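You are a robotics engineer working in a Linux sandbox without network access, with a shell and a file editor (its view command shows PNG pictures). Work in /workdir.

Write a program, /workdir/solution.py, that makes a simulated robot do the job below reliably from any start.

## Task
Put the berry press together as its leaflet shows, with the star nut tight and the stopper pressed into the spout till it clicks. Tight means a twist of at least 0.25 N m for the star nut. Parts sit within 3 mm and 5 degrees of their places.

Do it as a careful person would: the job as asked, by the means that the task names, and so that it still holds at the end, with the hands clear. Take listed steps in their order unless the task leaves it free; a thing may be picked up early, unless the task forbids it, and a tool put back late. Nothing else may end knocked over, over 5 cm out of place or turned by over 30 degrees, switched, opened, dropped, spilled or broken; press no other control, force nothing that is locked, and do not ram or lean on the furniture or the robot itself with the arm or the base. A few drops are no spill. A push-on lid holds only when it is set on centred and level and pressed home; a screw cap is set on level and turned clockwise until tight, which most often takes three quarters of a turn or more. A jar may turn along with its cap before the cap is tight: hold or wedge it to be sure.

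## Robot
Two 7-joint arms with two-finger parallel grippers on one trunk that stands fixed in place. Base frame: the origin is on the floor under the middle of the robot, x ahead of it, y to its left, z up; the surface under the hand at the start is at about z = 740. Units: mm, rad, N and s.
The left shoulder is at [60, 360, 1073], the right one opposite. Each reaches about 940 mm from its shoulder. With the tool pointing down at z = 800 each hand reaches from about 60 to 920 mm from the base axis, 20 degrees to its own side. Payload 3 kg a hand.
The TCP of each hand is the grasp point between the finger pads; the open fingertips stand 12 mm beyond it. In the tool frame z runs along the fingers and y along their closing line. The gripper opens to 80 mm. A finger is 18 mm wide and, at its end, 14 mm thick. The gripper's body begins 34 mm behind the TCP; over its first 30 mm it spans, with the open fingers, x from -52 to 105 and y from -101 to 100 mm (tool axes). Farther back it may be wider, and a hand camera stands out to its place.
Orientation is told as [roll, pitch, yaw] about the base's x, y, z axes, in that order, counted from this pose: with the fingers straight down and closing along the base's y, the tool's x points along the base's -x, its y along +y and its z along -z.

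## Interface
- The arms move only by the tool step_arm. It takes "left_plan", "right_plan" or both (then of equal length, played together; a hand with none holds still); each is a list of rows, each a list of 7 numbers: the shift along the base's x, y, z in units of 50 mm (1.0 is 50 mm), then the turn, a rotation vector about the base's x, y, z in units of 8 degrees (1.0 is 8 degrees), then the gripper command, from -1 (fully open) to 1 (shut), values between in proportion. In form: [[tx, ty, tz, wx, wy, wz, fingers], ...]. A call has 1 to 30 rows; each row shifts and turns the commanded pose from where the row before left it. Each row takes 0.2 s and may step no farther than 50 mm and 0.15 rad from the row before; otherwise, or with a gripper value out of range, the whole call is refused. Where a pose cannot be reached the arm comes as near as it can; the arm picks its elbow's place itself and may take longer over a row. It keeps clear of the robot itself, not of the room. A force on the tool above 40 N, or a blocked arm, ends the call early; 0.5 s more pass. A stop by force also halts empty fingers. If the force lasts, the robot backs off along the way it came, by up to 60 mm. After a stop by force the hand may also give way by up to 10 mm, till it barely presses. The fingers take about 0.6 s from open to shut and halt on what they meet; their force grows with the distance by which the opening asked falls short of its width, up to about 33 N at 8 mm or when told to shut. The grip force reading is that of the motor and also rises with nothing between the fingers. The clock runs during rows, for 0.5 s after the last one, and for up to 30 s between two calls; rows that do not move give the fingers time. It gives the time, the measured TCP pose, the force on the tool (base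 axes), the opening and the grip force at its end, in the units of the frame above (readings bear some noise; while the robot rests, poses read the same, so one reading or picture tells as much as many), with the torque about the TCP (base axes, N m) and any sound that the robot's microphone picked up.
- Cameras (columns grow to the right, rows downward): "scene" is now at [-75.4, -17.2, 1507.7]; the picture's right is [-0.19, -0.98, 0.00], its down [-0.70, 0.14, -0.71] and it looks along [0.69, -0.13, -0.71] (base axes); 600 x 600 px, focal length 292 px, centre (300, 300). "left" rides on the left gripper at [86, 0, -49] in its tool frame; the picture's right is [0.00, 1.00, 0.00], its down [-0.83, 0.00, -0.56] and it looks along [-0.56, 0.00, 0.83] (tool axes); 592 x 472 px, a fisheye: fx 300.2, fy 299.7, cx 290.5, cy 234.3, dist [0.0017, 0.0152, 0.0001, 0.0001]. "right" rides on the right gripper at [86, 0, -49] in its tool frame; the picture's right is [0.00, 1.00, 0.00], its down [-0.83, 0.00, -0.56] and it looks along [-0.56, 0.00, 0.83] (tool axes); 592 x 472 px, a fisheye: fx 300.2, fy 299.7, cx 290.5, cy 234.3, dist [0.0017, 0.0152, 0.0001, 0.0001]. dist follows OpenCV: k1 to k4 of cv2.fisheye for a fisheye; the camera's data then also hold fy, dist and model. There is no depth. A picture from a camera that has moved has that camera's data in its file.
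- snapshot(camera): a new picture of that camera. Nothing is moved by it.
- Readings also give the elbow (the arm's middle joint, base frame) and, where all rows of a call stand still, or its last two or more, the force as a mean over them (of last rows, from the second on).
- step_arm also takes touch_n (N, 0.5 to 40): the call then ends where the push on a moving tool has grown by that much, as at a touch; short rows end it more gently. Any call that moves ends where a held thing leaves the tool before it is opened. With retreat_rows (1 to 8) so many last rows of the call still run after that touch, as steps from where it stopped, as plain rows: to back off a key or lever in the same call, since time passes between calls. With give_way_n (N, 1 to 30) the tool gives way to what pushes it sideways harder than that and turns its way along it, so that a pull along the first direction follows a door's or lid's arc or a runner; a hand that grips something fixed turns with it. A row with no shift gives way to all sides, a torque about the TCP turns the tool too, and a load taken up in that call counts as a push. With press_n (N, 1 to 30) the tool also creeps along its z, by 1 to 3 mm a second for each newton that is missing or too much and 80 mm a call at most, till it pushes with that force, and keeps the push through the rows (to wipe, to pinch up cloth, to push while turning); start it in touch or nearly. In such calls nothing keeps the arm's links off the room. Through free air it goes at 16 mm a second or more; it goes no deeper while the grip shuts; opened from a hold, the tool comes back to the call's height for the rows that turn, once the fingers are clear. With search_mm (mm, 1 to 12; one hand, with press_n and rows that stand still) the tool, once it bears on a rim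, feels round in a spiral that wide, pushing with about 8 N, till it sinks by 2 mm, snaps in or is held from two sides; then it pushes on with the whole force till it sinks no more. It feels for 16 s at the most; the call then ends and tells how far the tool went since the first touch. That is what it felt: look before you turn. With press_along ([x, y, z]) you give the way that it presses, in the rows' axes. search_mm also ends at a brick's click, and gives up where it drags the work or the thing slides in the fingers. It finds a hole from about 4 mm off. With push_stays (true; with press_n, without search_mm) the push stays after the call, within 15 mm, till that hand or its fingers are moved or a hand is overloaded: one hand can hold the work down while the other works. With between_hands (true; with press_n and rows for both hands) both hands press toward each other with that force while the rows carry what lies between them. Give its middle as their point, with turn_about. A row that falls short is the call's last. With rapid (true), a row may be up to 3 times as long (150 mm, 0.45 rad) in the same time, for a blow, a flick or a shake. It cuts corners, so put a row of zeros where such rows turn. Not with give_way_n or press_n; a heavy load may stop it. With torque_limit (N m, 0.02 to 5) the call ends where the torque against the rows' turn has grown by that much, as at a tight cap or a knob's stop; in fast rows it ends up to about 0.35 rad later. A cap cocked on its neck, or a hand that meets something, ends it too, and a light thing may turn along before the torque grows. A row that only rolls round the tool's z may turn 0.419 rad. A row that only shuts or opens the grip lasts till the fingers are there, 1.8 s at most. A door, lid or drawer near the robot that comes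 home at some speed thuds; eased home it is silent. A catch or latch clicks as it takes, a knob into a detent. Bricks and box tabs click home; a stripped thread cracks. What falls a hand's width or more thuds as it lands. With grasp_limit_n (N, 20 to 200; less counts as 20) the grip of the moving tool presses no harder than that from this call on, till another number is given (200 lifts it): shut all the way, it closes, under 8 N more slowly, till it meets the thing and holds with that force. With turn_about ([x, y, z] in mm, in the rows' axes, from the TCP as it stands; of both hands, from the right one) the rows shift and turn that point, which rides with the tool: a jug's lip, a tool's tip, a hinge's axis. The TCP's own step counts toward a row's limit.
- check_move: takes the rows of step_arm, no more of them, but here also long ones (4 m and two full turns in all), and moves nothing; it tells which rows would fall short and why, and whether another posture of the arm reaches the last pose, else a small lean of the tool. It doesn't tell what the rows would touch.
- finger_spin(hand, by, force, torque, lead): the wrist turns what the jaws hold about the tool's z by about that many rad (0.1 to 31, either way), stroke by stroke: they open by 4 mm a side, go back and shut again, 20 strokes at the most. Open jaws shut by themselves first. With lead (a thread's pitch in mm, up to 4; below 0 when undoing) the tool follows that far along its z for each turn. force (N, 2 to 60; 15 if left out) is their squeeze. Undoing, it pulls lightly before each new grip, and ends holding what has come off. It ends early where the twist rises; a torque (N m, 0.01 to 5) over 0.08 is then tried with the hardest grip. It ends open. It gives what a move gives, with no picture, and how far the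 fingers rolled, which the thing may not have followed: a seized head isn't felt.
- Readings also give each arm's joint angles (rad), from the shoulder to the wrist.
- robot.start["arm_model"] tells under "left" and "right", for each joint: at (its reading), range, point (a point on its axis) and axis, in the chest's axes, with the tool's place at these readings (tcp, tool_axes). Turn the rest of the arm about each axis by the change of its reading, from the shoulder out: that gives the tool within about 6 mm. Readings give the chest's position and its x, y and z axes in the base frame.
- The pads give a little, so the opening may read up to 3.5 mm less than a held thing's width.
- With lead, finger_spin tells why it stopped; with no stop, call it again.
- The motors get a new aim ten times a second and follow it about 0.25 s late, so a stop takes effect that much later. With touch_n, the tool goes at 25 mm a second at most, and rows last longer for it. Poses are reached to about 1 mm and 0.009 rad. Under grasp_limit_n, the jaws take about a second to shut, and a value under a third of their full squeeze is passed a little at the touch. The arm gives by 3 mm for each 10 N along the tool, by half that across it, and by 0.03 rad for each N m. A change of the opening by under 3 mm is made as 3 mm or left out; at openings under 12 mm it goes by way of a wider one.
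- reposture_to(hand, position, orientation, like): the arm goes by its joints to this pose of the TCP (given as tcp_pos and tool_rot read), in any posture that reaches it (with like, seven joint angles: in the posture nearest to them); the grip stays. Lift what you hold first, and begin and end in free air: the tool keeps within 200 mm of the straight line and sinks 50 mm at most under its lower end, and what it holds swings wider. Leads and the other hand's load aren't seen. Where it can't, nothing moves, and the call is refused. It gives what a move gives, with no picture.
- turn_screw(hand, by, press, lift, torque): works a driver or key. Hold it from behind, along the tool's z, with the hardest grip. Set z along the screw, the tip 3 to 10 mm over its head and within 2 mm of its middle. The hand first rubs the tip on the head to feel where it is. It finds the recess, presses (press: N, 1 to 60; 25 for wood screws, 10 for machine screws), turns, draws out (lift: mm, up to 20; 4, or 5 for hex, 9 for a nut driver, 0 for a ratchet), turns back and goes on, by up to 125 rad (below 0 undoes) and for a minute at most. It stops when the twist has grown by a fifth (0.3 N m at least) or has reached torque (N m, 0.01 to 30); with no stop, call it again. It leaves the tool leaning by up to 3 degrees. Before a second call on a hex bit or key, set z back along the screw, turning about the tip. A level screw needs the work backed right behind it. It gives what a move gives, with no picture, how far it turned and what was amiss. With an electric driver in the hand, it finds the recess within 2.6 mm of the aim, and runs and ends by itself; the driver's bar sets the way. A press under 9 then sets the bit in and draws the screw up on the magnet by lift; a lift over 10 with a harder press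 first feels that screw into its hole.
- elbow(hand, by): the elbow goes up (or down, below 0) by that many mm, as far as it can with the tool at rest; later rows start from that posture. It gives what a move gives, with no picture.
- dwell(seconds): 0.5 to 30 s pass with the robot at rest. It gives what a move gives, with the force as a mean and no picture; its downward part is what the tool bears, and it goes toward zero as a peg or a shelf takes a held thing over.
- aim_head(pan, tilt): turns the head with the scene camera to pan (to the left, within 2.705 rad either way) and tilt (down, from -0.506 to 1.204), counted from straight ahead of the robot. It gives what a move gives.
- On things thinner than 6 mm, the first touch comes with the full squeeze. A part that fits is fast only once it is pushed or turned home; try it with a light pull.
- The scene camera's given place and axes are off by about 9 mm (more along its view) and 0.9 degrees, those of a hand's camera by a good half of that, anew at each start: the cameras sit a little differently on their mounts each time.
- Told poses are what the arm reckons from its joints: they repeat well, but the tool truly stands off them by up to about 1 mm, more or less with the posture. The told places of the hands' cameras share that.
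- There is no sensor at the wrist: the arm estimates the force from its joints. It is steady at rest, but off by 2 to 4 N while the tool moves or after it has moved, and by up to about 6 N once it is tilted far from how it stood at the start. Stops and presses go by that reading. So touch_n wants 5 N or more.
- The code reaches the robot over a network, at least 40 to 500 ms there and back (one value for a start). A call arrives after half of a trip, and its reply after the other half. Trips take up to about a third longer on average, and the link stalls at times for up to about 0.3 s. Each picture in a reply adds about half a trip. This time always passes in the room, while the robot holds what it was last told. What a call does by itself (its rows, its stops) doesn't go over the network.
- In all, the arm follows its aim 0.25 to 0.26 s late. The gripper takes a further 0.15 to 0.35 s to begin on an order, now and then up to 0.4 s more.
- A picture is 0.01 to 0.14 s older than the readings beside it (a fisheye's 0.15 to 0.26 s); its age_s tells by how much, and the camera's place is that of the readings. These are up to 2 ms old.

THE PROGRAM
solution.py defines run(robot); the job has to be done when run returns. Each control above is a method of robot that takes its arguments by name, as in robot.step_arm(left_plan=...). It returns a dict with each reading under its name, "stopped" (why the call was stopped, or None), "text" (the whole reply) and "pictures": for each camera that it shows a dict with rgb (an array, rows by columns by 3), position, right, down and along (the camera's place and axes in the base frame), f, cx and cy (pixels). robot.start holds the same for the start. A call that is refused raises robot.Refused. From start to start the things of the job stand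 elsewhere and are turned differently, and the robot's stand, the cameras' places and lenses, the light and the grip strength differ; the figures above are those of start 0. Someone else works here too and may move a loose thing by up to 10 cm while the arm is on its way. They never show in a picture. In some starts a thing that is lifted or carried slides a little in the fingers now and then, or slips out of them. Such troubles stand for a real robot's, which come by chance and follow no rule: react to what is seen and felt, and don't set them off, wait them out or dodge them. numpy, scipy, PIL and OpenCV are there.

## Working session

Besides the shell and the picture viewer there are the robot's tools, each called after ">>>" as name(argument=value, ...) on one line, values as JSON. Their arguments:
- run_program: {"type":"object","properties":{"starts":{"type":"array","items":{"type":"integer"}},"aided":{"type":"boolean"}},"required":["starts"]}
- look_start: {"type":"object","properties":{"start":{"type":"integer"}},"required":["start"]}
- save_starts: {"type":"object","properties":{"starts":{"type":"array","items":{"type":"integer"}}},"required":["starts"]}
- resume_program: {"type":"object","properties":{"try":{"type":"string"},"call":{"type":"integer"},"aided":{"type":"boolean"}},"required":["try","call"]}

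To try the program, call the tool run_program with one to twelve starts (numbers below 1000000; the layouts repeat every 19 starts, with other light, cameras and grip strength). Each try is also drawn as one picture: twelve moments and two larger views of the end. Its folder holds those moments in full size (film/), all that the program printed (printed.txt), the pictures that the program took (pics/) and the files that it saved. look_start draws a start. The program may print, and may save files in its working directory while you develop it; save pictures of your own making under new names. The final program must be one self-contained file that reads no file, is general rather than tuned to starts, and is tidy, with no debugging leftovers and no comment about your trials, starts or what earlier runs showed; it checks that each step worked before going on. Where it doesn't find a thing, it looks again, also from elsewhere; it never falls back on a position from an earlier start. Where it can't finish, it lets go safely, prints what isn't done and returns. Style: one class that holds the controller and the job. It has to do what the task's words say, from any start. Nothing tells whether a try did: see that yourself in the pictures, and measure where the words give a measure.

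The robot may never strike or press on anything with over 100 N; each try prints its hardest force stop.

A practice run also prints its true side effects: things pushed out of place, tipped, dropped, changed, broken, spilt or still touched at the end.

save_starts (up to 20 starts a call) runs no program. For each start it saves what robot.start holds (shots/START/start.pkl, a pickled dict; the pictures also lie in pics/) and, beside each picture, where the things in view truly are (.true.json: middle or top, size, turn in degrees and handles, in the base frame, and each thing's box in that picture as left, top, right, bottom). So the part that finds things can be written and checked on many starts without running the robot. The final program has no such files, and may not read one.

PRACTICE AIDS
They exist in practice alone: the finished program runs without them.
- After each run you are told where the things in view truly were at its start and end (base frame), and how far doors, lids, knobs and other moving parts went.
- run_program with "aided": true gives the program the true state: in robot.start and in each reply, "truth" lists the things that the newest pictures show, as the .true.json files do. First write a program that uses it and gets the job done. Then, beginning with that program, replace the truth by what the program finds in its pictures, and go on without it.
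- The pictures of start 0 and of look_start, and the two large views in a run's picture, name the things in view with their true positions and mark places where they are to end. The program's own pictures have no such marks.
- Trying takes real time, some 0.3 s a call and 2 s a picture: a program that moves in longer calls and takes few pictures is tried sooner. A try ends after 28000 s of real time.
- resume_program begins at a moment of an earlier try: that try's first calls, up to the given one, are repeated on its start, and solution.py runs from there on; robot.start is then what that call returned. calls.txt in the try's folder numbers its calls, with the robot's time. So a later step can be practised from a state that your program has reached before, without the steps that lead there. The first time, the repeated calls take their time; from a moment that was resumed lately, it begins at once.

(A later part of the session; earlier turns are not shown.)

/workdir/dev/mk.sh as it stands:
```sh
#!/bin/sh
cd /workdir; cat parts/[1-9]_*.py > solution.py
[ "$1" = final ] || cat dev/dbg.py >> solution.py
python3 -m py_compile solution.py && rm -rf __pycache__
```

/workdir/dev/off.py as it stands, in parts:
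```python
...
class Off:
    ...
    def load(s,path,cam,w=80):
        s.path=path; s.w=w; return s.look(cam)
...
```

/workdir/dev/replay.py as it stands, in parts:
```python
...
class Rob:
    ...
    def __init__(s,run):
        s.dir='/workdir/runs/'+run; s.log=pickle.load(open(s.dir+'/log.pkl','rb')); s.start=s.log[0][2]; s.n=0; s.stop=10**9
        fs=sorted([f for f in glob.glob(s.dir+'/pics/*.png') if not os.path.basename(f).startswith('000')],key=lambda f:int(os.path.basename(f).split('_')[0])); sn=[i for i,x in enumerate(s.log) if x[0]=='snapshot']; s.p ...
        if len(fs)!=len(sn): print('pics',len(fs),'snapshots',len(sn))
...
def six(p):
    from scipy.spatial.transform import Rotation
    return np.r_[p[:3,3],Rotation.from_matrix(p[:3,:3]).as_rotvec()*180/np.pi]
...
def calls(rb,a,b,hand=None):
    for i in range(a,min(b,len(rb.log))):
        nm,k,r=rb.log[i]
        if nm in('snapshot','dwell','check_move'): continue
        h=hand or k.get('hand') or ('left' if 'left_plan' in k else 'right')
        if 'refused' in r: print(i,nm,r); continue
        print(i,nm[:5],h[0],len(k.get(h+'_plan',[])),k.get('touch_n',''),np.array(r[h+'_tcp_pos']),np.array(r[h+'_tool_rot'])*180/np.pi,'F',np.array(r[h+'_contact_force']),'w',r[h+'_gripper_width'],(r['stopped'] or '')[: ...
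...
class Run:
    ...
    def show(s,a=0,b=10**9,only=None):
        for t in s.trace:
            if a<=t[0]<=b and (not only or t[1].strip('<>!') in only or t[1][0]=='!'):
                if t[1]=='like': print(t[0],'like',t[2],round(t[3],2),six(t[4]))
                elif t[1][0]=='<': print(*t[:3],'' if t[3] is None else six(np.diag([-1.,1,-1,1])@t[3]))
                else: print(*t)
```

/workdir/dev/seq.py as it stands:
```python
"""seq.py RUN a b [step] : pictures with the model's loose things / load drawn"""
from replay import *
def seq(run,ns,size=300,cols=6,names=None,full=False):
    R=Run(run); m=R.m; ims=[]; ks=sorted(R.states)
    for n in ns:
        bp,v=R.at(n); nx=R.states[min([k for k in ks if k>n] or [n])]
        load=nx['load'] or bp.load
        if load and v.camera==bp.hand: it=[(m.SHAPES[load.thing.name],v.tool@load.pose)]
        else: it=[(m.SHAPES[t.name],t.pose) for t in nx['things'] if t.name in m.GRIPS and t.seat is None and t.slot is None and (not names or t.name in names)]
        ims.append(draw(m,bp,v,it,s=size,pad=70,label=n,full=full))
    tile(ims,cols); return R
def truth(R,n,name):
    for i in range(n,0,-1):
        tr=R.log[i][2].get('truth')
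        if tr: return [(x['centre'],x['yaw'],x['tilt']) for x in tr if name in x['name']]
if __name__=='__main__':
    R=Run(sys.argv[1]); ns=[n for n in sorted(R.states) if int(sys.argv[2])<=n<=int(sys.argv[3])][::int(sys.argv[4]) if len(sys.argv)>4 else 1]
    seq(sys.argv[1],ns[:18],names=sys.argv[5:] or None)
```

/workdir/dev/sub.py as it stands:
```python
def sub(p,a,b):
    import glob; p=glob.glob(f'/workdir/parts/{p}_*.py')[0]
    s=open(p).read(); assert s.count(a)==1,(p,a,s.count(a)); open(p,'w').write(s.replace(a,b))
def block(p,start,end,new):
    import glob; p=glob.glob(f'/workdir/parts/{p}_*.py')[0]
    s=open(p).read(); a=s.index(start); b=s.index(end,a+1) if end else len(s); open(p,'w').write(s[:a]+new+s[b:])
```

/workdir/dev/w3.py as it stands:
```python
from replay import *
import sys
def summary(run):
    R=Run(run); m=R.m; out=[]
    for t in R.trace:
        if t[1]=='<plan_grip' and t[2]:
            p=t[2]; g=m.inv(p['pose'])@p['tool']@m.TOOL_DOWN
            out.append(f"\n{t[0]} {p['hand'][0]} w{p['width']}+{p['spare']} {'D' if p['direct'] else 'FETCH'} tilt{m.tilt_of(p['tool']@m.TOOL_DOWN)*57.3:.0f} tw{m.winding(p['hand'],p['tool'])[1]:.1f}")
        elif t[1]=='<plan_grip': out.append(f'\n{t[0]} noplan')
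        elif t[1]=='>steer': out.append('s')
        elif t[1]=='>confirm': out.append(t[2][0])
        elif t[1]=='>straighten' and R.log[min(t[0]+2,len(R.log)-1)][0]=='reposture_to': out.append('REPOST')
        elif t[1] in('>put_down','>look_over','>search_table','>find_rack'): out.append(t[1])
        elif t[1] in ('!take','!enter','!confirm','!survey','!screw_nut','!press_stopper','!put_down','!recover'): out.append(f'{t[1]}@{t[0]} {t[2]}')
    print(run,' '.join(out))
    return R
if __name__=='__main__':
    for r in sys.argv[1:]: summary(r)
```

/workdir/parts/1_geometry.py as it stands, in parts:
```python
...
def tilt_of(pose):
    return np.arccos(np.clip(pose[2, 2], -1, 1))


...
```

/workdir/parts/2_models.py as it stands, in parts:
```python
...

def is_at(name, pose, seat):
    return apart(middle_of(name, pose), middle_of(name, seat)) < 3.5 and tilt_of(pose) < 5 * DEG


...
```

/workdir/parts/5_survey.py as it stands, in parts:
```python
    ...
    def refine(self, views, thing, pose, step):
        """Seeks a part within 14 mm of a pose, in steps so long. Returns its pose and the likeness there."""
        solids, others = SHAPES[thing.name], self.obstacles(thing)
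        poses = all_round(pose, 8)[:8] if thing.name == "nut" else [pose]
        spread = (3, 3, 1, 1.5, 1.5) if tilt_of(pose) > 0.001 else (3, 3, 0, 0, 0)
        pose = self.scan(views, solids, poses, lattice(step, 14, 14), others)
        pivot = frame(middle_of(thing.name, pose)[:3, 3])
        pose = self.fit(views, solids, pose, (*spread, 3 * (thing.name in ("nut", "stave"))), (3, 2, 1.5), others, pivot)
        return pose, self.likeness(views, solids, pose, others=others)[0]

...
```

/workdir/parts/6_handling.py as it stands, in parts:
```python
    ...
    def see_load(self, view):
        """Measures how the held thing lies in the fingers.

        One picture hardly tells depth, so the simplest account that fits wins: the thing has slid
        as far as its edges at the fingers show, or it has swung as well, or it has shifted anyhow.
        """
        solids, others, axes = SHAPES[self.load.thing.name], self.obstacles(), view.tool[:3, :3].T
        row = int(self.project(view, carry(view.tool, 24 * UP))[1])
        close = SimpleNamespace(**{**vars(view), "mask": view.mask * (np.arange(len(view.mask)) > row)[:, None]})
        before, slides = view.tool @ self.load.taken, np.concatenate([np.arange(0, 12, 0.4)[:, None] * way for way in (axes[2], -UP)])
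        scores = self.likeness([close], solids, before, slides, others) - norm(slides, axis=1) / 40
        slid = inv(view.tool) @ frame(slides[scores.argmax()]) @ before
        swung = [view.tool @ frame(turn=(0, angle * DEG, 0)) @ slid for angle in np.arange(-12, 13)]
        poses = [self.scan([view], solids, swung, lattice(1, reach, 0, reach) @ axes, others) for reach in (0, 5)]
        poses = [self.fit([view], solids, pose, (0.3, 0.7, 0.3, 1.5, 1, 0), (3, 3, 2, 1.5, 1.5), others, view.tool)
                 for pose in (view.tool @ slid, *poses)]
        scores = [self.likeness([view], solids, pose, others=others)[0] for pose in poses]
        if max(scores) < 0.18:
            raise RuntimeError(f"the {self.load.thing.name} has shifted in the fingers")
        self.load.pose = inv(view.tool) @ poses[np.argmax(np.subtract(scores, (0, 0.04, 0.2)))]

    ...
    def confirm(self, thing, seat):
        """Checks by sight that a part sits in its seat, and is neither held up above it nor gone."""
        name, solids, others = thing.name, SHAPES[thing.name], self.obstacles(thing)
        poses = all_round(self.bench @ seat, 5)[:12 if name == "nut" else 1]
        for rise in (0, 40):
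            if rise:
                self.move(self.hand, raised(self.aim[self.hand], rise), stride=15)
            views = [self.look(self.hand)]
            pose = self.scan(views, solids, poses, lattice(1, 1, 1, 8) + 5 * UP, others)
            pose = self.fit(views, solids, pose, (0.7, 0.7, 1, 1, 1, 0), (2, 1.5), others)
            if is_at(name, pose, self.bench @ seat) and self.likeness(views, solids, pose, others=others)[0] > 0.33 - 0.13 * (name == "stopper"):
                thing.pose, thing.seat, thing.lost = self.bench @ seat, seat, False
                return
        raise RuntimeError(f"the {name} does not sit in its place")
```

>>> resume_program(try="028_start14", call=802, aided=true)

```text
start 14: the program ran to its end; ended at 1763 s after 212 calls; force stops 0; side effects: none; picture: runs/030_start14/film.png
truly, at the start (base frame, mm): oak stave middle [625.0, 296.0, 796.0], turned -128.0 degrees; oak stave middle [600.0, 265.0, 796.0], turned -128.0 degrees; oak stave middle [576.0, 233.0, 796.0], turned -128.0 degrees; oak stave middle [551.0, 202.0, 796.0], turned -128.0 degrees; oak stave middle [658.0, 270.0, 796.0], turned -128.0 degrees; oak stave middle [634.0, 239.0, 796.0], turned -128.0 degrees; oak stave middle [609.0, 207.0, 796.0], turned -128.0 degrees; oak stave middle [584.0, 176.0, 796.0], turned -128.0 degrees; oak stave middle [691.0, 245.0, 796.0], turned -128.0 degrees; oak stave middle [667.0, 213.0, 796.0], turned -128.0 degrees; oak stave middle [642.0, 182.0, 796.0], turned -128.0 degrees; oak stave middle [617.0, 150.0, 796.0], turned -128.0 degrees; drain disc middle [493.0, -240.0, 750.0], turned -72.0 degrees; beech plunger middle [454.0, -396.0, 766.0], turned -147.0 degrees; basket hoop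 middle [662.0, -245.0, 749.0], turned -12.0 degrees; walnut spacer middle [691.0, -104.0, 751.0], turned 21.0 degrees
truly, at the end (base frame, mm): oak stave middle [500.0, -10.0, 812.0], turned -91.0 degrees; oak stave middle [620.0, -10.0, 812.0], turned 90.0 degrees; oak stave middle [508.0, -40.0, 812.0], turned -60.0 degrees; oak stave middle [589.0, 40.0, 812.0], turned 150.0 degrees; oak stave middle [611.0, 19.0, 812.0], turned 120.0 degrees; oak stave middle [613.0, -40.0, 812.0], turned 60.0 degrees; oak stave middle [530.0, -62.0, 812.0], turned -30.0 degrees; oak stave middle [531.0, 41.0, 812.0], turned -150.0 degrees; oak stave middle [509.0, 19.0, 812.0], turned -120.0 degrees; oak stave middle [591.0, -63.0, 812.0], turned 30.0 degrees; oak stave middle [560.0, -70.0, 812.0], turned 180.0 degrees; drain disc middle [561.0, -10.0, 790.0], turned -59.0 degrees; beech plunger middle [560.0, -10.0, 827.0], turned -97.0 degrees; basket hoop middle [559.0, -15.0, 856.0], turned 15.0 degrees; walnut spacer middle [560.0, -10.0, 864.0], turned -73.0 degrees; walnut spacer middle [560.0, -10.0, 886.0], turned -77.0 degrees
Trouble: the nut slipped out of the fingers.
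Trouble: the stopper has shifted in the fingers.
The press is put together.
```

```bash
cd /workdir/dev; python3 w3.py 030_start14; python3 - <<'E'
from seq import *
R=Run('030_start14'); m=R.m
for t in R.trace:
    if t[1]=='<plan_grip' and t[2]: print(t[0],six(t[2]['pose']),six(t[2]['tool']@m.TOOL_DOWN), round(m.tilt_of(t[2]['pose'])*57.3))
    if t[1][0]=='!': print(t)
ks=sorted(R.states); print(ks)
E
```

```text
pics 40 snapshots 39
030_start14 >look_over 
24 r w52+18 FETCH tilt8 tw1.0 
28 r w52+18 FETCH tilt51 tw-0.9 >put_down !put_down@38 the nut slipped out of the fingers !take@38 the nut slipped out of the fingers !screw_nut@38 the nut slipped out of the fingers >look_over REPOST 
62 r w52+18 FETCH tilt49 tw1.6 >put_down REPOST 
82 l w52+18 FETCH tilt20 tw1.6 
86 l w52+18 FETCH tilt25 tw1.6 >put_down 
104 r w52+18 D tilt0 tw-0.9 s nut 
129 l w22+18 D tilt20 tw-1.5 s !enter@141 the stopper has shifted in the fingers !press_stopper@141 the stopper has shifted in the fingers >put_down >look_over 
173 r w22+18 D tilt20 tw-2.0 s REPOST stopper
pics 40 snapshots 39
24 [427.51  52.21 765.37 159.   -77.55  -2.49] [426.19  51.72 756.11  -2.83  -7.32  -6.78] 177
28 [422.71  52.63 767.98 161.35 -79.09   1.71] [421.97  54.75 756.39 -49.97  32.58 103.96] 179
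(38, '!travel', 'the nut slipped out of the fingers')
(38, '!put_down', 'the nut slipped out of the fingers')
(38, '!take', 'the nut slipped out of the fingers')
(38, '!screw_nut', 'the nut slipped out of the fingers')
62 [ 358.28  -97.77  766.29 -172.07  -51.53    1.32] [355.75 -96.6  756.09 -11.7  -48.15 -24.86] 179
82 [ 430.32 -191.01  765.14  111.01   57.55 -125.13] [ 412.95 -200.58  768.26    0.51  -20.69   30.11] 90
86 [ 434.93 -197.14  766.34  111.47   45.26 -121.11] [ 417.96 -207.35  769.59   19.8   -14.85   25.37] 89
104 [ 401.07 -219.98  740.     -0.     -0.   -149.57] [ 401.07 -219.98  762.      0.      0.     75.43] 0
129 [570.11 387.45 740.     0.     0.     0.  ] [569.53 389.63 764.6  -13.08 -17.05 -74.19] 0
(141, '!see_load', 'the stopper has shifted in the fingers')
(141, '!steer', 'the stopper has shifted in the fingers')
(141, '!enter', 'the stopper has shifted in the fingers')
(141, '!press_stopper', 'the stopper has shifted in the fingers')
173 [ 401.11 -159.98  740.      0.      0.     90.  ] [ 402.71 -161.57  764.6    23.51   -9.74  133.31] 0
[6, 10, 14, 18, 22, 27, 31, 36, 45, 49, 53, 57, 61, 65, 70, 74, 85, 89, 94, 98, 107, 112, 116, 119, 126, 132, 137, 141, 146, 156, 160, 164, 168, 172, 176, 181, 185, 188, 210]
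```

```bash
cd /workdir/dev; ls ../runs/030_start14/pics | head -8; sed -i 's/; s.pic=dict(zip(sn,fs))/; fs=fs[len(fs)-len(sn):] if len(fs)>len(sn) else fs; s.pic=dict(zip(sn,fs))/' replay.py; python3 - <<'E'
from seq import *
R=seq('030_start14',[27,31,36,65,70,74,85,89,94,98,132,137,141,146,181,185,188,210],size=280,cols=6,names=['nut','stopper'])
R.show(130,146,only=('like',))
calls(R.rb,32,40)
E
```

```text
1000_left.json
1000_left.png
1004_left.json
1004_left.png
1009_left.json
1009_left.png
1019_right.json
1019_right.png
132 like ['stopper'] 0.61 [570.08 387.62 740.     0.     0.     0.  ]
141 like ['stopper'] 0.01 [451.89  -7.18 788.91  -5.44 -12.76 104.66]
141 like ['stopper'] 0.01 [451.55  -7.37 788.77  -5.   -11.69 104.73]
141 like ['stopper'] 0.0 [451.21  -7.57 788.64  -4.56 -10.63 104.8 ]
141 like ['stopper'] -0.01 [450.86  -7.77 788.52  -4.12  -9.56 104.86]
141 like ['stopper'] -0.01 [450.52  -7.97 788.4   -3.68  -8.49 104.91]
141 like ['stopper'] -0.01 [450.17  -8.17 788.29  -3.24  -7.42 104.96]
141 like ['stopper'] 0.01 [449.83  -8.37 788.19  -2.8   -6.36 105.  ]
141 like ['stopper'] 0.03 [449.48  -8.57 788.09  -2.36  -5.29 105.04]
141 like ['stopper'] 0.06 [449.13  -8.78 788.    -1.92  -4.22 105.07]
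141 like ['stopper'] 0.1 [448.77  -8.98 787.92  -1.48  -3.15 105.1 ]
141 like ['stopper'] 0.12 [448.42  -9.19 787.85  -1.04  -2.09 105.11]
141 like ['stopper'] 0.14 [448.07  -9.39 787.78  -0.59  -1.02 105.13]
141 like ['stopper'] 0.15 [447.71  -9.6  787.72  -0.15   0.05 105.13]
141 like ['stopper'] 0.14 [447.36  -9.81 787.67   0.29   1.12 105.13]
141 like ['stopper'] 0.12 [447.   -10.01 787.62   0.73   2.19 105.13]
141 like ['stopper'] 0.12 [446.64 -10.22 787.58   1.17   3.25 105.12]
141 like ['stopper'] 0.12 [446.28 -10.43 787.55   1.61   4.32 105.1 ]
141 like ['stopper'] 0.11 [445.92 -10.64 787.53   2.05   5.39 105.07]
141 like ['stopper'] 0.1 [445.57 -10.84 787.51   2.49   6.46 105.04]
141 like ['stopper'] 0.1 [445.21 -11.05 787.5    2.93   7.52 105.01]
141 like ['stopper'] 0.1 [444.85 -11.26 787.5    3.37   8.59 104.97]
141 like ['stopper'] 0.1 [444.49 -11.47 787.5    3.81   9.66 104.92]
141 like ['stopper'] 0.11 [444.13 -11.68 787.51   4.25  10.73 104.86]
141 like ['stopper'] 0.11 [443.77 -11.88 787.53   4.7   11.79 104.8 ]
141 like ['stopper'] 0.11 [443.41 -12.09 787.56   5.14  12.86 104.74]
141 like ['stopper'] 0.14 [448.08  -9.67 787.84  -0.99  -0.57 104.96]
141 like ['stopper'] 0.14 [448.08  -9.67 787.84  -0.99  -0.57 104.96]
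141 like ['stopper'] 0.17 [446.41 -10.72 788.31   0.04   0.99 105.08]
141 !see_load the stopper has shifted in the fingers
141 !steer the stopper has shifted in the fingers
141 !enter the stopper has shifted in the fingers
141 !press_stopper the stopper has shifted in the fingers
146 like ['stopper'] 0.23 [ 405.96 -158.94  760.51   -6.77  -11.21   89.69]
146 like ['stopper'] 0.24 [ 405.58 -159.04  760.37   -6.22  -10.25   89.75]
146 like ['stopper'] 0.24 [ 405.2  -159.14  760.24   -5.66   -9.29   89.81]
146 like ['stopper'] 0.23 [ 404.82 -159.25  760.12   -5.11   -8.33   89.85]
146 like ['stopper'] 0.22 [ 404.43 -159.35  760.     -4.55   -7.37   89.9 ]
146 like ['stopper'] 0.24 [ 404.04 -159.45  759.9    -4.     -6.4    89.94]
146 like ['stopper'] 0.29 [ 403.65 -159.56  759.79   -3.44   -5.44   89.97]
146 like ['stopper'] 0.36 [ 403.26 -159.66  759.7    -2.89   -4.48   90.  ]
146 like ['stopper'] 0.41 [ 402.87 -159.77  759.61   -2.34   -3.52   90.02]
146 like ['stopper'] 0.47 [ 402.48 -159.87  759.53   -1.78   -2.56   90.04]
146 like ['stopper'] 0.5 [ 402.08 -159.98  759.46   -1.23   -1.59   90.06]
146 like ['stopper'] 0.52 [ 401.69 -160.09  759.39   -0.67   -0.63   90.06]
146 like ['stopper'] 0.52 [ 401.29 -160.19  759.34   -0.12    0.33   90.07]
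146 like ['stopper'] 0.52 [ 400.89 -160.3   759.28    0.44    1.29   90.07]
146 like ['stopper'] 0.49 [ 400.5  -160.41  759.24    0.99    2.26   90.06]
146 like ['stopper'] 0.44 [ 400.1  -160.52  759.2     1.55    3.22   90.05]
146 like ['stopper'] 0.39 [ 399.7  -160.62  759.17    2.1     4.18   90.03]
146 like ['stopper'] 0.36 [ 399.3  -160.73  759.15    2.66    5.14   90.01]
146 like ['stopper'] 0.34 [ 398.9  -160.84  759.14    3.21    6.11   89.99]
146 like ['stopper'] 0.33 [ 398.5  -160.95  759.13    3.77    7.07   89.96]
146 like ['stopper'] 0.29 [ 398.1  -161.05  759.13    4.32    8.03   89.92]
146 like ['stopper'] 0.29 [ 397.69 -161.16  759.13    4.88    8.99   89.88]
146 like ['stopper'] 0.29 [ 397.29 -161.27  759.15    5.43    9.95   89.83]
146 like ['stopper'] 0.28 [ 396.89 -161.38  759.17    5.99   10.92   89.78]
146 like ['stopper'] 0.26 [ 396.49 -161.49  759.2     6.54   11.88   89.72]
146 like ['stopper'] 0.52 [ 401.38 -160.04  759.46   -0.01   -0.34   90.21]
146 like ['stopper'] 0.52 [ 401.38 -160.04  759.46   -0.01   -0.34   90.21]
146 like ['stopper'] 0.57 [ 399.3  -160.55  759.96    1.01    1.62   90.18]
32 step_ r 3  [415.5  75.5 775.6] [ -0.92  50.82 112.19] F [ 1.7  3.  -1. ] w 70.0  
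33 step_ r 10 8 [422.6  58.4 760.3] [ -0.97  50.82 112.19] F [ 3.   3.  -1.7] w 70.0  
34 step_ r 1  [422.8  58.1 760.3] [ -0.69  51.22 112.41] F [ 2.5  3.3 -0.3] w 52.4  
38 step_ r 17  [ 391.3 -150.7  819.6] [  0.29 -28.02 135.5 ] F [ 0.3 -0.6 -1.1] w 0.0 stopped in row 16 (right hand) 
39 step_ r 2  [ 391.3 -151.   849. ] [  0.4  -27.79 135.28] F [-0.4 -1.8  0. ] w 0.0  
```

View /workdir/view/a.png

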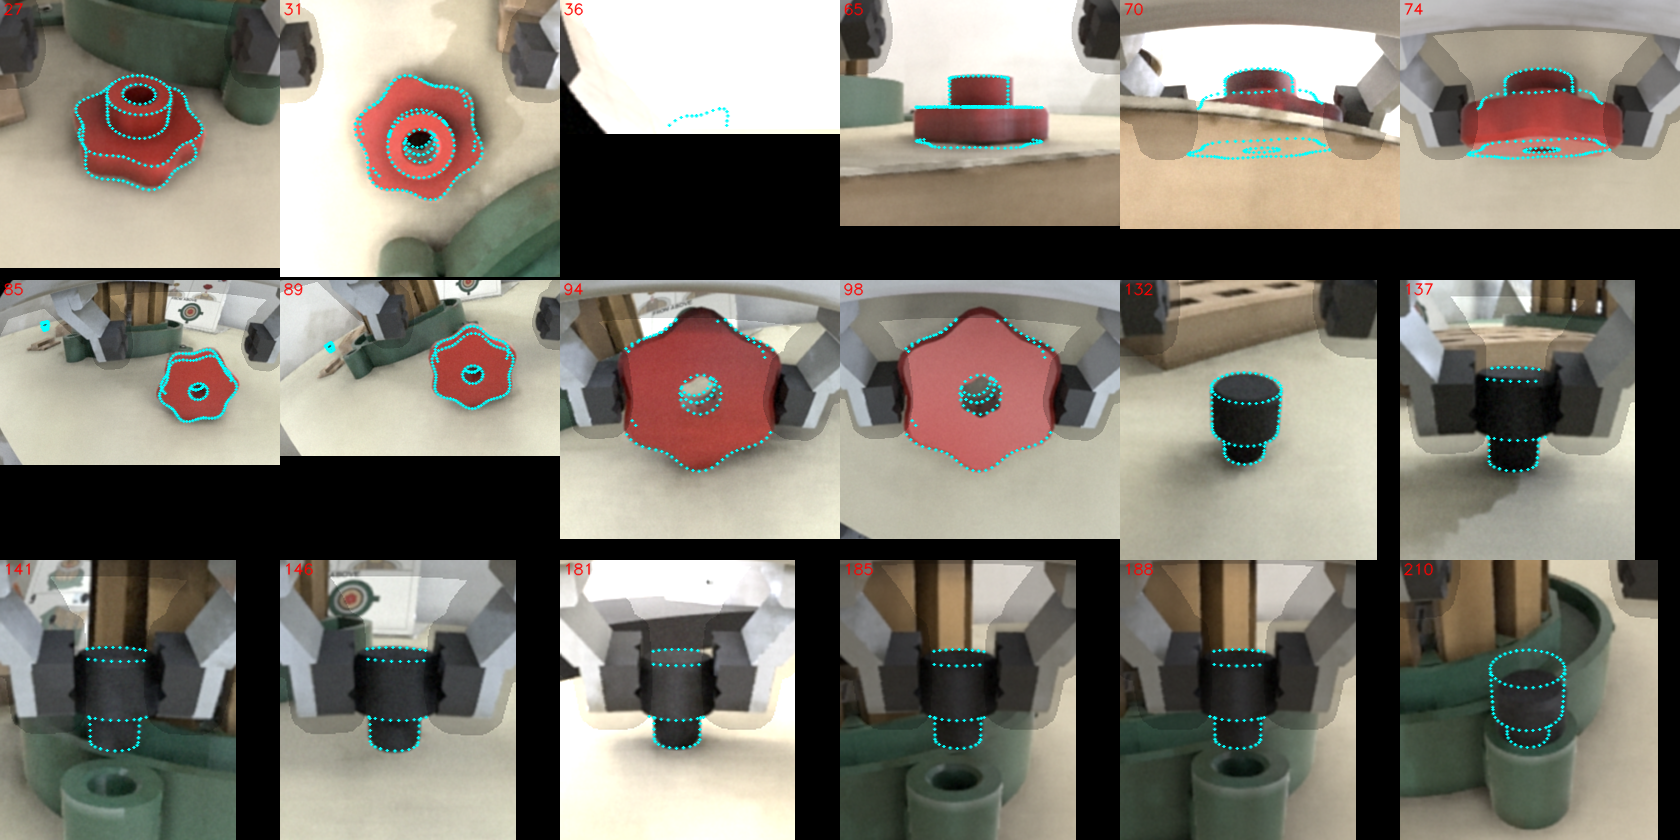

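```bash
cd /workdir/dev; python3 - <<'E'
from sub import *
sub(6,'others=others)[0] > 0.33 - 0.13 * (name == "stopper"):','others=others)[0] > least_likeness(name):')
sub(6,"if max(scores) < 0.18:","if max(scores) < least_likeness(self.load.thing.name) - 0.14:")
sub(2,'''def is_at(''','''def least_likeness(name):
    """How well a part's outline must show for it to count as seen. The black stopper's is faint."""
    return 0.19 if name == "stopper" else 0.33


def is_at(''')
sub(5,"spread = (3, 3, 1, 1.5, 1.5) if","spread = (3, 3, 0.3, 1.5, 1.5) if")
E
./mk.sh; sed -n '/def grasp/,/def see_load/p' ../parts/6_handling.py
```

```text
    def grasp(self, plan):
        """Comes down on a thing, shuts the fingers and notes how it lies in them."""
        hand, thing, tool = plan.hand, plan.thing, plan.tool
        self.move(hand, backed(tool, 24), stride=10)
        free = self.feel(hand, tool, 12, 8) or apart(self.aim[hand], tool) < 2
        if free:
            self.grip(hand, 0)
        if not free or abs(self.width(hand) + 0.8 - plan.width) > 2.5 + plan.width / 15:
            thing.lost, thing.slot = True, None
            self.grip(hand, plan.width + plan.spare)
            self.move(hand, backed(tool, 40), stride=10)
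            raise RuntimeError(f"the fingers missed the {thing.name}")
        view, thing.slot = self.look(hand), None
        self.load = SimpleNamespace(thing=thing, width=self.width(hand))
        pose, spread = view.tool @ inv(tool) @ thing.pose, (1, 1, 1, 2, 2)
        if tilt_of(thing.pose) < 0.001:
            pose, spread = upright(*pose[:2, 3], thing.pose[2, 3], yaw_of(pose)), (1, 1, 0, 0, 0)
        pose = self.fit([view], SHAPES[thing.name], pose, (*spread, 2 * (thing.name in ("nut", "stave"))),
                        (8, 5, 3, 2, 1.5)[not spread[2]:], self.obstacles(), middle_of(thing.name, pose))
        self.load.pose = self.load.taken = inv(view.tool) @ pose
        room = self.gauge(self.moving(hand))
        if min(room(raised(tool, up)) for up in range(40, 120, 20)) < 1:
            self.move(hand, backed(tool, 40), stride=10)

    def see_load(self, view):
```

>>> run_program(starts=[19,24,30,31,32,33,34,35,36,37])

```text
start 19: the program ran to its end; ended at 966 s after 537 calls; force stops 0; side effects: none; picture: runs/031_start19/film.png
truly, at the start (base frame, mm): oak stave middle [639.0, 258.0, 796.0], turned -98.0 degrees; oak stave middle [633.0, 219.0, 796.0], turned -98.0 degrees; oak stave middle [627.0, 179.0, 796.0], turned -98.0 degrees; oak stave middle [622.0, 140.0, 796.0], turned -98.0 degrees; oak stave middle [681.0, 252.0, 796.0], turned -98.0 degrees; oak stave middle [675.0, 213.0, 796.0], turned -98.0 degrees; oak stave middle [669.0, 173.0, 796.0], turned -98.0 degrees; oak stave middle [663.0, 133.0, 796.0], turned -98.0 degrees; oak stave middle [722.0, 246.0, 796.0], turned -98.0 degrees; oak stave middle [716.0, 207.0, 796.0], turned -98.0 degrees; oak stave middle [710.0, 167.0, 796.0], turned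 -98.0 degrees; oak stave middle [705.0, 127.0, 796.0], turned -98.0 degrees; drain disc middle [462.0, -237.0, 750.0], turned 135.0 degrees; beech plunger middle [441.0, -451.0, 766.0], turned 154.0 degrees; basket hoop middle [663.0, -254.0, 749.0], turned 119.0 degrees; walnut spacer middle [665.0, -433.0, 751.0], turned -83.0 degrees
truly, at the end (base frame, mm): oak stave middle [612.0, -30.0, 812.0], turned 120.0 degrees; oak stave middle [508.0, -30.0, 812.0], turned -120.0 degrees; oak stave middle [590.0, -112.0, 812.0], turned 30.0 degrees; oak stave middle [530.0, -112.0, 812.0], turned -30.0 degrees; oak stave middle [560.0, 0.0, 812.0], turned -180.0 degrees; oak stave middle [621.0, -60.0, 812.0], turned 90.0 degrees; oak stave middle [500.0, -60.0, 812.0], turned -90.0 degrees; oak stave middle [560.0, -120.0, 812.0], turned 180.0 degrees; oak stave middle [590.0, -8.0, 812.0], turned 150.0 degrees; oak stave middle [530.0, -8.0, 812.0], turned -150.0 degrees; oak stave middle [612.0, -90.0, 812.0], turned 60.0 degrees; oak stave middle [508.0, -90.0, 812.0], turned -60.0 degrees; drain disc middle [560.0, -60.0, 790.0], turned 149.0 degrees; beech plunger middle [560.0, -60.0, 827.0], turned -162.0 degrees; basket hoop middle [560.0, -61.0, 856.0], turned 177.0 degrees; walnut spacer middle [560.0, -60.0, 864.0], turned -39.0 degrees
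The press is put together.

start 24: the program ran to its end; ended at 1045 s after 588 calls; force stops 0; side effects: none; picture: runs/031_start24/film.png
truly, at the start (base frame, mm): oak stave middle [529.0, 318.0, 796.0], turned -106.0 degrees; oak stave middle [518.0, 279.0, 796.0], turned -106.0 degrees; oak stave middle [507.0, 241.0, 796.0], turned -106.0 degrees; oak stave middle [497.0, 202.0, 796.0], turned -106.0 degrees; oak stave middle [569.0, 306.0, 796.0], turned -106.0 degrees; oak stave middle [559.0, 268.0, 796.0], turned -106.0 degrees; oak stave middle [548.0, 229.0, 796.0], turned -106.0 degrees; oak stave middle [537.0, 191.0, 796.0], turned -106.0 degrees; oak stave middle [610.0, 295.0, 796.0], turned -106.0 degrees; oak stave middle [599.0, 256.0, 796.0], turned -106.0 degrees; oak stave middle [588.0, 218.0, 796.0], turned -106.0 degrees; oak stave middle [577.0, 179.0, 796.0], turned -106.0 degrees; drain disc middle [257.0, 85.0, 750.0], turned 145.0 degrees; beech plunger middle [354.0, -391.0, 766.0], turned -4.0 degrees; basket hoop middle [647.0, -352.0, 749.0], turned -105.0 degrees; walnut spacer middle [408.0, -139.0, 751.0], turned 48.0 degrees
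truly, at the end (base frame, mm): oak stave middle [512.0, 70.0, 812.0], turned 119.0 degrees; oak stave middle [408.0, 70.0, 812.0], turned -120.0 degrees; oak stave middle [490.0, -12.0, 812.0], turned 30.0 degrees; oak stave middle [430.0, -12.0, 812.0], turned -30.0 degrees; oak stave middle [460.0, 100.0, 812.0], turned -180.0 degrees; oak stave middle [520.0, 40.0, 812.0], turned 91.0 degrees; oak stave middle [400.0, 40.0, 812.0], turned -90.0 degrees; oak stave middle [460.0, -20.0, 812.0], turned 180.0 degrees; oak stave middle [490.0, 92.0, 812.0], turned 150.0 degrees; oak stave middle [430.0, 92.0, 812.0], turned -150.0 degrees; oak stave middle [512.0, 10.0, 812.0], turned 60.0 degrees; oak stave middle [408.0, 10.0, 812.0], turned -59.0 degrees; drain disc middle [460.0, 40.0, 790.0], turned 115.0 degrees; beech plunger middle [460.0, 40.0, 827.0], turned 58.0 degrees; basket hoop middle [460.0, 40.0, 856.0], turned -46.0 degrees; walnut spacer middle [460.0, 40.0, 864.0], turned 63.0 degrees
The press is put together.

start 30: the program ran to its end; ended at 1545 s after 836 calls; force stops 0; side effects: none; picture: runs/031_start30/film.png
truly, at the start (base frame, mm): oak stave middle [535.0, 240.0, 796.0], turned -100.0 degrees; oak stave middle [528.0, 200.0, 796.0], turned -100.0 degrees; oak stave middle [521.0, 161.0, 796.0], turned -100.0 degrees; oak stave middle [514.0, 122.0, 796.0], turned -100.0 degrees; oak stave middle [577.0, 232.0, 796.0], turned -100.0 degrees; oak stave middle [569.0, 193.0, 796.0], turned -100.0 degrees; oak stave middle [562.0, 154.0, 796.0], turned -100.0 degrees; oak stave middle [555.0, 114.0, 796.0], turned -100.0 degrees; oak stave middle [618.0, 225.0, 796.0], turned -100.0 degrees; oak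 stave middle [611.0, 185.0, 796.0], turned -100.0 degrees; oak stave middle [604.0, 146.0, 796.0], turned -100.0 degrees; oak stave middle [596.0, 107.0, 796.0], turned -100.0 degrees; drain disc middle [456.0, -267.0, 750.0], turned -155.0 degrees; beech plunger middle [421.0, -440.0, 766.0], turned -125.0 degrees; basket hoop middle [633.0, -348.0, 749.0], turned -97.0 degrees; walnut spacer middle [776.0, -386.0, 751.0], turned -161.0 degrees
truly, at the end (base frame, mm): oak stave middle [612.0, -80.0, 812.0], turned 120.0 degrees; oak stave middle [500.0, -110.0, 812.0], turned -90.0 degrees; oak stave middle [590.0, -162.0, 812.0], turned 30.0 degrees; oak stave middle [590.0, -58.0, 812.0], turned 150.0 degrees; oak stave middle [508.0, -80.0, 812.0], turned -120.0 degrees; oak stave middle [612.0, -140.0, 812.0], turned 60.0 degrees; oak stave middle [530.0, -162.0, 812.0], turned -30.0 degrees; oak stave middle [530.0, -59.0, 812.0], turned -150.0 degrees; oak stave middle [621.0, -110.0, 812.0], turned 90.0 degrees; oak stave middle [508.0, -140.0, 812.0], turned -60.0 degrees; oak stave middle [559.0, -170.0, 812.0], turned -179.0 degrees; drain disc middle [560.0, -109.0, 790.0], turned -141.0 degrees; beech plunger middle [560.0, -111.0, 827.0], turned -80.0 degrees; basket hoop middle [560.0, -111.0, 856.0], turned -68.0 degrees; walnut spacer middle [560.0, -110.0, 886.0], turned -146.0 degrees; walnut spacer middle [560.0, -111.0, 864.0], turned 167.0 degrees
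Trouble: the fingers missed the stopper.
Trouble: the stopper is not where it was.
Trouble: the stopper is not where it was.
Trouble: the stopper is not where it was.
Trouble: the stopper is not where it was.
Trouble: the stopper is not where it was.
Trouble: the stopper is not where it was.
Trouble: the stopper is not where it was.
Not done: stopper.

start 31: the program ran to its end; ended at 1063 s after 585 calls; force stops 0; side effects: none; picture: runs/031_start31/film.png
truly, at the start (base frame, mm): oak stave middle [560.0, 424.0, 796.0], turned -102.0 degrees; oak stave middle [552.0, 385.0, 796.0], turned -102.0 degrees; oak stave middle [544.0, 346.0, 796.0], turned -102.0 degrees; oak stave middle [536.0, 307.0, 796.0], turned -102.0 degrees; oak stave middle [601.0, 416.0, 796.0], turned -102.0 degrees; oak stave middle [593.0, 377.0, 796.0], turned -102.0 degrees; oak stave middle [585.0, 338.0, 796.0], turned -102.0 degrees; oak stave middle [577.0, 298.0, 796.0], turned -102.0 degrees; oak stave middle [642.0, 408.0, 796.0], turned -102.0 degrees; oak stave middle [634.0, 368.0, 796.0], turned -102.0 degrees; oak stave middle [626.0, 329.0, 796.0], turned -102.0 degrees; oak stave middle [618.0, 290.0, 796.0], turned -102.0 degrees; drain disc middle [391.0, -76.0, 750.0], turned -65.0 degrees; beech plunger middle [362.0, -223.0, 766.0], turned 3.0 degrees; basket hoop middle [600.0, -130.0, 749.0], turned -175.0 degrees; walnut spacer middle [455.0, -340.0, 751.0], turned 178.0 degrees
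truly, at the end (base frame, mm): oak stave middle [562.0, 120.0, 812.0], turned 120.0 degrees; oak stave middle [458.0, 120.0, 812.0], turned -120.0 degrees; oak stave middle [540.0, 38.0, 812.0], turned -150.0 degrees; oak stave middle [480.0, 38.0, 812.0], turned -30.0 degrees; oak stave middle [570.0, 90.0, 812.0], turned 91.0 degrees; oak stave middle [450.0, 90.0, 812.0], turned -90.0 degrees; oak stave middle [510.0, 30.0, 812.0], turned -180.0 degrees; oak stave middle [540.0, 142.0, 812.0], turned 150.0 degrees; oak stave middle [480.0, 142.0, 812.0], turned -150.0 degrees; oak stave middle [562.0, 60.0, 812.0], turned 60.0 degrees; oak stave middle [458.0, 60.0, 812.0], turned -60.0 degrees; drain disc middle [510.0, 90.0, 790.0], turned -64.0 degrees; beech plunger middle [510.0, 90.0, 827.0], turned 32.0 degrees; basket hoop middle [510.0, 90.0, 856.0], turned -177.0 degrees; walnut spacer middle [510.0, 89.0, 886.0], turned -137.0 degrees; walnut spacer middle [510.0, 90.0, 864.0], turned -77.0 degrees
The press is put together.

start 32: the program ran to its end; ended at 1022 s after 568 calls; force stops 0; side effects: none; picture: runs/031_start32/film.png
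truly, at the start (base frame, mm): oak stave middle [479.0, 253.0, 796.0], turned -61.0 degrees; oak stave middle [498.0, 218.0, 796.0], turned -61.0 degrees; oak stave middle [517.0, 183.0, 796.0], turned -61.0 degrees; oak stave middle [537.0, 148.0, 796.0], turned -61.0 degrees; oak stave middle [516.0, 273.0, 796.0], turned -61.0 degrees; oak stave middle [535.0, 238.0, 796.0], turned -61.0 degrees; oak stave middle [554.0, 203.0, 796.0], turned -61.0 degrees; oak stave middle [573.0, 168.0, 796.0], turned -61.0 degrees; oak stave middle [552.0, 293.0, 796.0], turned -61.0 degrees; oak stave middle [572.0, 258.0, 796.0], turned -61.0 degrees; oak stave middle [591.0, 223.0, 796.0], turned -61.0 degrees; oak stave middle [610.0, 188.0, 796.0], turned -61.0 degrees; drain disc middle [381.0, -220.0, 750.0], turned -15.0 degrees; beech plunger middle [277.0, -437.0, 766.0], turned 178.0 degrees; basket hoop middle [565.0, -218.0, 749.0], turned -88.0 degrees; walnut spacer middle [409.0, -356.0, 751.0], turned 43.0 degrees
truly, at the end (base frame, mm): oak stave middle [521.0, -10.0, 812.0], turned 90.0 degrees; oak stave middle [489.0, -61.0, 812.0], turned 30.0 degrees; oak stave middle [460.0, -70.0, 812.0], turned 180.0 degrees; oak stave middle [430.0, -62.0, 812.0], turned -30.0 degrees; oak stave middle [512.0, 20.0, 812.0], turned 120.0 degrees; oak stave middle [408.0, 20.0, 812.0], turned -120.0 degrees; oak stave middle [400.0, -10.0, 812.0], turned -91.0 degrees; oak stave middle [408.0, -40.0, 812.0], turned -60.0 degrees; oak stave middle [490.0, 42.0, 812.0], turned 150.0 degrees; oak stave middle [430.0, 42.0, 812.0], turned -150.0 degrees; oak stave middle [512.0, -40.0, 812.0], turned 60.0 degrees; drain disc middle [460.0, -10.0, 790.0], turned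 14.0 degrees; beech plunger middle [460.0, -10.0, 827.0], turned -121.0 degrees; basket hoop middle [460.0, -11.0, 856.0], turned -59.0 degrees; walnut spacer middle [461.0, -10.0, 864.0], turned 95.0 degrees; walnut spacer middle [460.0, -10.0, 886.0], turned -174.0 degrees
The press is put together.

start 33: the program ran to its end; ended at 931 s after 552 calls; force stops 0; side effects: none; picture: runs/031_start33/film.png
truly, at the start (base frame, mm): oak stave middle [625.0, 296.0, 796.0], turned -128.0 degrees; oak stave middle [600.0, 265.0, 796.0], turned -128.0 degrees; oak stave middle [576.0, 233.0, 796.0], turned -128.0 degrees; oak stave middle [551.0, 202.0, 796.0], turned -128.0 degrees; oak stave middle [658.0, 270.0, 796.0], turned -128.0 degrees; oak stave middle [634.0, 239.0, 796.0], turned -128.0 degrees; oak stave middle [609.0, 207.0, 796.0], turned -128.0 degrees; oak stave middle [584.0, 176.0, 796.0], turned -128.0 degrees; oak stave middle [691.0, 245.0, 796.0], turned -128.0 degrees; oak stave middle [667.0, 213.0, 796.0], turned -128.0 degrees; oak stave middle [642.0, 182.0, 796.0], turned -128.0 degrees; oak stave middle [617.0, 150.0, 796.0], turned -128.0 degrees; drain disc middle [493.0, -240.0, 750.0], turned -72.0 degrees; beech plunger middle [454.0, -396.0, 766.0], turned -147.0 degrees; basket hoop middle [662.0, -245.0, 749.0], turned -12.0 degrees; walnut spacer middle [691.0, -104.0, 751.0], turned 21.0 degrees
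truly, at the end (base frame, mm): oak stave middle [612.0, 20.0, 812.0], turned 118.0 degrees; oak stave middle [500.0, -10.0, 812.0], turned -90.0 degrees; oak stave middle [508.0, -40.0, 812.0], turned -60.0 degrees; oak stave middle [590.0, 42.0, 812.0], turned 150.0 degrees; oak stave middle [508.0, 20.0, 812.0], turned -120.0 degrees; oak stave middle [612.0, -41.0, 812.0], turned 59.0 degrees; oak stave middle [530.0, -63.0, 812.0], turned -30.0 degrees; oak stave middle [530.0, 41.0, 812.0], turned -150.0 degrees; oak stave middle [620.0, -10.0, 812.0], turned 90.0 degrees; oak stave middle [590.0, -62.0, 812.0], turned 30.0 degrees; oak stave middle [560.0, -70.0, 812.0], turned -180.0 degrees; drain disc middle [560.0, -10.0, 790.0], turned -56.0 degrees; beech plunger middle [561.0, -10.0, 827.0], turned -105.0 degrees; basket hoop middle [559.0, -10.0, 856.0], turned 34.0 degrees; walnut spacer middle [561.0, -10.0, 864.0], turned -71.0 degrees; walnut spacer middle [561.0, -10.0, 886.0], turned -75.0 degrees
The press is put together.

start 34: the program ran to its end; ended at 1214 s after 601 calls; force stops 0; side effects: none; picture: runs/031_start34/film.png
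truly, at the start (base frame, mm): oak stave middle [597.0, 261.0, 796.0], turned -66.0 degrees; oak stave middle [613.0, 225.0, 796.0], turned -66.0 degrees; oak stave middle [630.0, 188.0, 796.0], turned -66.0 degrees; oak stave middle [646.0, 152.0, 796.0], turned -66.0 degrees; oak stave middle [635.0, 278.0, 796.0], turned -66.0 degrees; oak stave middle [651.0, 242.0, 796.0], turned -66.0 degrees; oak stave middle [668.0, 205.0, 796.0], turned -66.0 degrees; oak stave middle [684.0, 169.0, 796.0], turned -66.0 degrees; oak stave middle [673.0, 296.0, 796.0], turned -66.0 degrees; oak stave middle [690.0, 259.0, 796.0], turned -66.0 degrees; oak stave middle [706.0, 223.0, 796.0], turned -66.0 degrees; oak stave middle [723.0, 186.0, 796.0], turned -66.0 degrees; drain disc middle [382.0, -135.0, 750.0], turned -37.0 degrees; beech plunger middle [501.0, -454.0, 766.0], turned -18.0 degrees; basket hoop middle [625.0, -217.0, 749.0], turned -79.0 degrees; walnut spacer middle [491.0, -154.0, 751.0], turned -87.0 degrees
truly, at the end (base frame, mm): oak stave middle [620.0, -10.0, 812.0], turned 90.0 degrees; oak stave middle [590.0, -62.0, 812.0], turned 30.0 degrees; oak stave middle [560.0, -70.0, 812.0], turned 180.0 degrees; oak stave middle [530.0, -62.0, 812.0], turned -30.0 degrees; oak stave middle [612.0, 20.0, 812.0], turned 120.0 degrees; oak stave middle [508.0, 20.0, 812.0], turned -120.0 degrees; oak stave middle [500.0, -10.0, 812.0], turned -90.0 degrees; oak stave middle [508.0, -40.0, 812.0], turned -60.0 degrees; oak stave middle [590.0, 42.0, 812.0], turned 150.0 degrees; oak stave middle [530.0, 42.0, 812.0], turned -150.0 degrees; oak stave middle [612.0, -40.0, 812.0], turned 60.0 degrees; drain disc middle [560.0, -10.0, 790.0], turned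 -51.0 degrees; beech plunger middle [560.0, -10.0, 827.0], turned 27.0 degrees; basket hoop middle [560.0, -10.0, 856.0], turned -80.0 degrees; walnut spacer middle [560.0, -11.0, 864.0], turned -96.0 degrees; walnut spacer middle [560.0, -9.0, 886.0], turned 33.0 degrees
Trouble: the fingers missed the spacer.
The press is put together.

start 35: the program ran to its end; ended at 1117 s after 563 calls; force stops 0; side effects: none; picture: runs/031_start35/film.png
truly, at the start (base frame, mm): oak stave middle [562.0, 208.0, 796.0], turned -51.0 degrees; oak stave middle [587.0, 177.0, 796.0], turned -51.0 degrees; oak stave middle [613.0, 146.0, 796.0], turned -51.0 degrees; oak stave middle [638.0, 115.0, 796.0], turned -51.0 degrees; oak stave middle [595.0, 234.0, 796.0], turned -51.0 degrees; oak stave middle [620.0, 203.0, 796.0], turned -51.0 degrees; oak stave middle [645.0, 172.0, 796.0], turned -51.0 degrees; oak stave middle [670.0, 141.0, 796.0], turned -51.0 degrees; oak stave middle [627.0, 261.0, 796.0], turned -51.0 degrees; oak stave middle [653.0, 230.0, 796.0], turned -51.0 degrees; oak stave middle [678.0, 199.0, 796.0], turned -51.0 degrees; oak stave middle [703.0, 168.0, 796.0], turned -51.0 degrees; drain disc middle [431.0, -202.0, 750.0], turned 31.0 degrees; beech plunger middle [580.0, -446.0, 766.0], turned -89.0 degrees; basket hoop middle [632.0, -231.0, 749.0], turned -66.0 degrees; walnut spacer middle [770.0, -340.0, 751.0], turned -93.0 degrees
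truly, at the end (base frame, mm): oak stave middle [612.0, -40.0, 812.0], turned 60.0 degrees; oak stave middle [590.0, -62.0, 812.0], turned 30.0 degrees; oak stave middle [560.0, -70.0, 812.0], turned 179.0 degrees; oak stave middle [530.0, -62.0, 812.0], turned -30.0 degrees; oak stave middle [612.0, 20.0, 812.0], turned 121.0 degrees; oak stave middle [508.0, 20.0, 812.0], turned -120.0 degrees; oak stave middle [500.0, -10.0, 812.0], turned -91.0 degrees; oak stave middle [508.0, -40.0, 812.0], turned -60.0 degrees; oak stave middle [590.0, 42.0, 812.0], turned 150.0 degrees; oak stave middle [560.0, 50.0, 812.0], turned -180.0 degrees; oak stave middle [530.0, 42.0, 812.0], turned -150.0 degrees; oak stave middle [620.0, -10.0, 812.0], turned 90.0 degrees; drain disc middle [560.0, -10.0, 790.0], turned 48.0 degrees; beech plunger middle [560.0, -10.0, 827.0], turned -44.0 degrees; basket hoop middle [560.0, -11.0, 856.0], turned -52.0 degrees; walnut spacer middle [560.0, -11.0, 886.0], turned -63.0 degrees
The press is put together.

start 36: the program ran to its end; ended at 1622 s after 898 calls; force stops 0; side effects: none; picture: runs/031_start36/film.png
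truly, at the start (base frame, mm): oak stave middle [619.0, 403.0, 796.0], turned -106.0 degrees; oak stave middle [608.0, 364.0, 796.0], turned -106.0 degrees; oak stave middle [596.0, 326.0, 796.0], turned -106.0 degrees; oak stave middle [585.0, 288.0, 796.0], turned -106.0 degrees; oak stave middle [659.0, 391.0, 796.0], turned -106.0 degrees; oak stave middle [648.0, 353.0, 796.0], turned -106.0 degrees; oak stave middle [637.0, 314.0, 796.0], turned -106.0 degrees; oak stave middle [626.0, 276.0, 796.0], turned -106.0 degrees; oak stave middle [699.0, 379.0, 796.0], turned -106.0 degrees; oak stave middle [688.0, 341.0, 796.0], turned -106.0 degrees; oak stave middle [677.0, 302.0, 796.0], turned -106.0 degrees; oak stave middle [666.0, 264.0, 796.0], turned -106.0 degrees; drain disc middle [429.0, -57.0, 750.0], turned -55.0 degrees; beech plunger middle [439.0, -334.0, 766.0], turned 122.0 degrees; basket hoop middle [609.0, -174.0, 749.0], turned -97.0 degrees; walnut spacer middle [685.0, -320.0, 751.0], turned 12.0 degrees
truly, at the end (base frame, mm): oak stave middle [560.0, 150.0, 812.0], turned -180.0 degrees; oak stave middle [620.0, 90.0, 812.0], turned 90.0 degrees; oak stave middle [500.0, 90.0, 812.0], turned -91.0 degrees; oak stave middle [560.0, 30.0, 812.0], turned -180.0 degrees; oak stave middle [612.0, 120.0, 812.0], turned 120.0 degrees; oak stave middle [508.0, 120.0, 812.0], turned -120.0 degrees; oak stave middle [590.0, 38.0, 812.0], turned -150.0 degrees; oak stave middle [530.0, 38.0, 812.0], turned -30.0 degrees; oak stave middle [590.0, 142.0, 812.0], turned 150.0 degrees; oak stave middle [530.0, 142.0, 812.0], turned -150.0 degrees; oak stave middle [612.0, 60.0, 812.0], turned 60.0 degrees; oak stave middle [508.0, 60.0, 812.0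], turned -60.0 degrees; drain disc middle [560.0, 90.0, 790.0], turned -57.0 degrees; beech plunger middle [560.0, 90.0, 827.0], turned 154.0 degrees; basket hoop middle [560.0, 90.0, 856.0], turned -113.0 degrees; walnut spacer middle [560.0, 90.0, 886.0], turned 62.0 degrees
Trouble: the spacer slipped out of the fingers.
Trouble: the stopper does not go into its place.
Trouble: the stopper is not where it was.
Trouble: the stopper does not sit in its place.
Trouble: the stopper is not where it was.
Trouble: the stopper is not where it was.
Trouble: the stopper is not where it was.
Trouble: the stopper is not where it was.
Trouble: the stopper is not where it was.
Not done: stopper.

start 37: the program ran to its end; ended at 1082 s after 567 calls; force stops 0; side effects: none; picture: runs/031_start37/film.png
truly, at the start (base frame, mm): oak stave middle [677.0, 468.0, 796.0], turned -103.0 degrees; oak stave middle [669.0, 429.0, 796.0], turned -103.0 degrees; oak stave middle [660.0, 390.0, 796.0], turned -103.0 degrees; oak stave middle [651.0, 351.0, 796.0], turned -103.0 degrees; oak stave middle [718.0, 459.0, 796.0], turned -103.0 degrees; oak stave middle [710.0, 420.0, 796.0], turned -103.0 degrees; oak stave middle [701.0, 381.0, 796.0], turned -103.0 degrees; oak stave middle [692.0, 342.0, 796.0], turned -103.0 degrees; oak stave middle [759.0, 450.0, 796.0], turned -103.0 degrees; oak stave middle [751.0, 411.0, 796.0], turned -103.0 degrees; oak stave middle [742.0, 372.0, 796.0], turned -103.0 degrees; oak stave middle [733.0, 333.0, 796.0], turned -103.0 degrees; drain disc middle [487.0, -53.0, 750.0], turned -161.0 degrees; beech plunger middle [517.0, -271.0, 766.0], turned 33.0 degrees; basket hoop middle [721.0, -54.0, 749.0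], turned -128.0 degrees; walnut spacer middle [925.0, -174.0, 751.0], turned -29.0 degrees
truly, at the end (base frame, mm): oak stave middle [662.0, 170.0, 812.0], turned 120.0 degrees; oak stave middle [558.0, 170.0, 812.0], turned -120.0 degrees; oak stave middle [640.0, 88.0, 812.0], turned -149.0 degrees; oak stave middle [580.0, 88.0, 812.0], turned -30.0 degrees; oak stave middle [610.0, 200.0, 812.0], turned 180.0 degrees; oak stave middle [670.0, 140.0, 812.0], turned 90.0 degrees; oak stave middle [550.0, 140.0, 812.0], turned -90.0 degrees; oak stave middle [610.0, 80.0, 812.0], turned -180.0 degrees; oak stave middle [640.0, 192.0, 812.0], turned 150.0 degrees; oak stave middle [580.0, 192.0, 812.0], turned -151.0 degrees; oak stave middle [662.0, 110.0, 812.0], turned 60.0 degrees; oak stave middle [558.0, 110.0, 812.0], turned -60.0 degrees; drain disc middle [611.0, 140.0, 790.0], turned -161.0 degrees; beech plunger middle [610.0, 139.0, 827.0], turned 62.0 degrees; basket hoop middle [610.0, 140.0, 856.0], turned -114.0 degrees; walnut spacer middle [610.0, 140.0, 886.0], turned -89.0 degrees
The press is put together.
```

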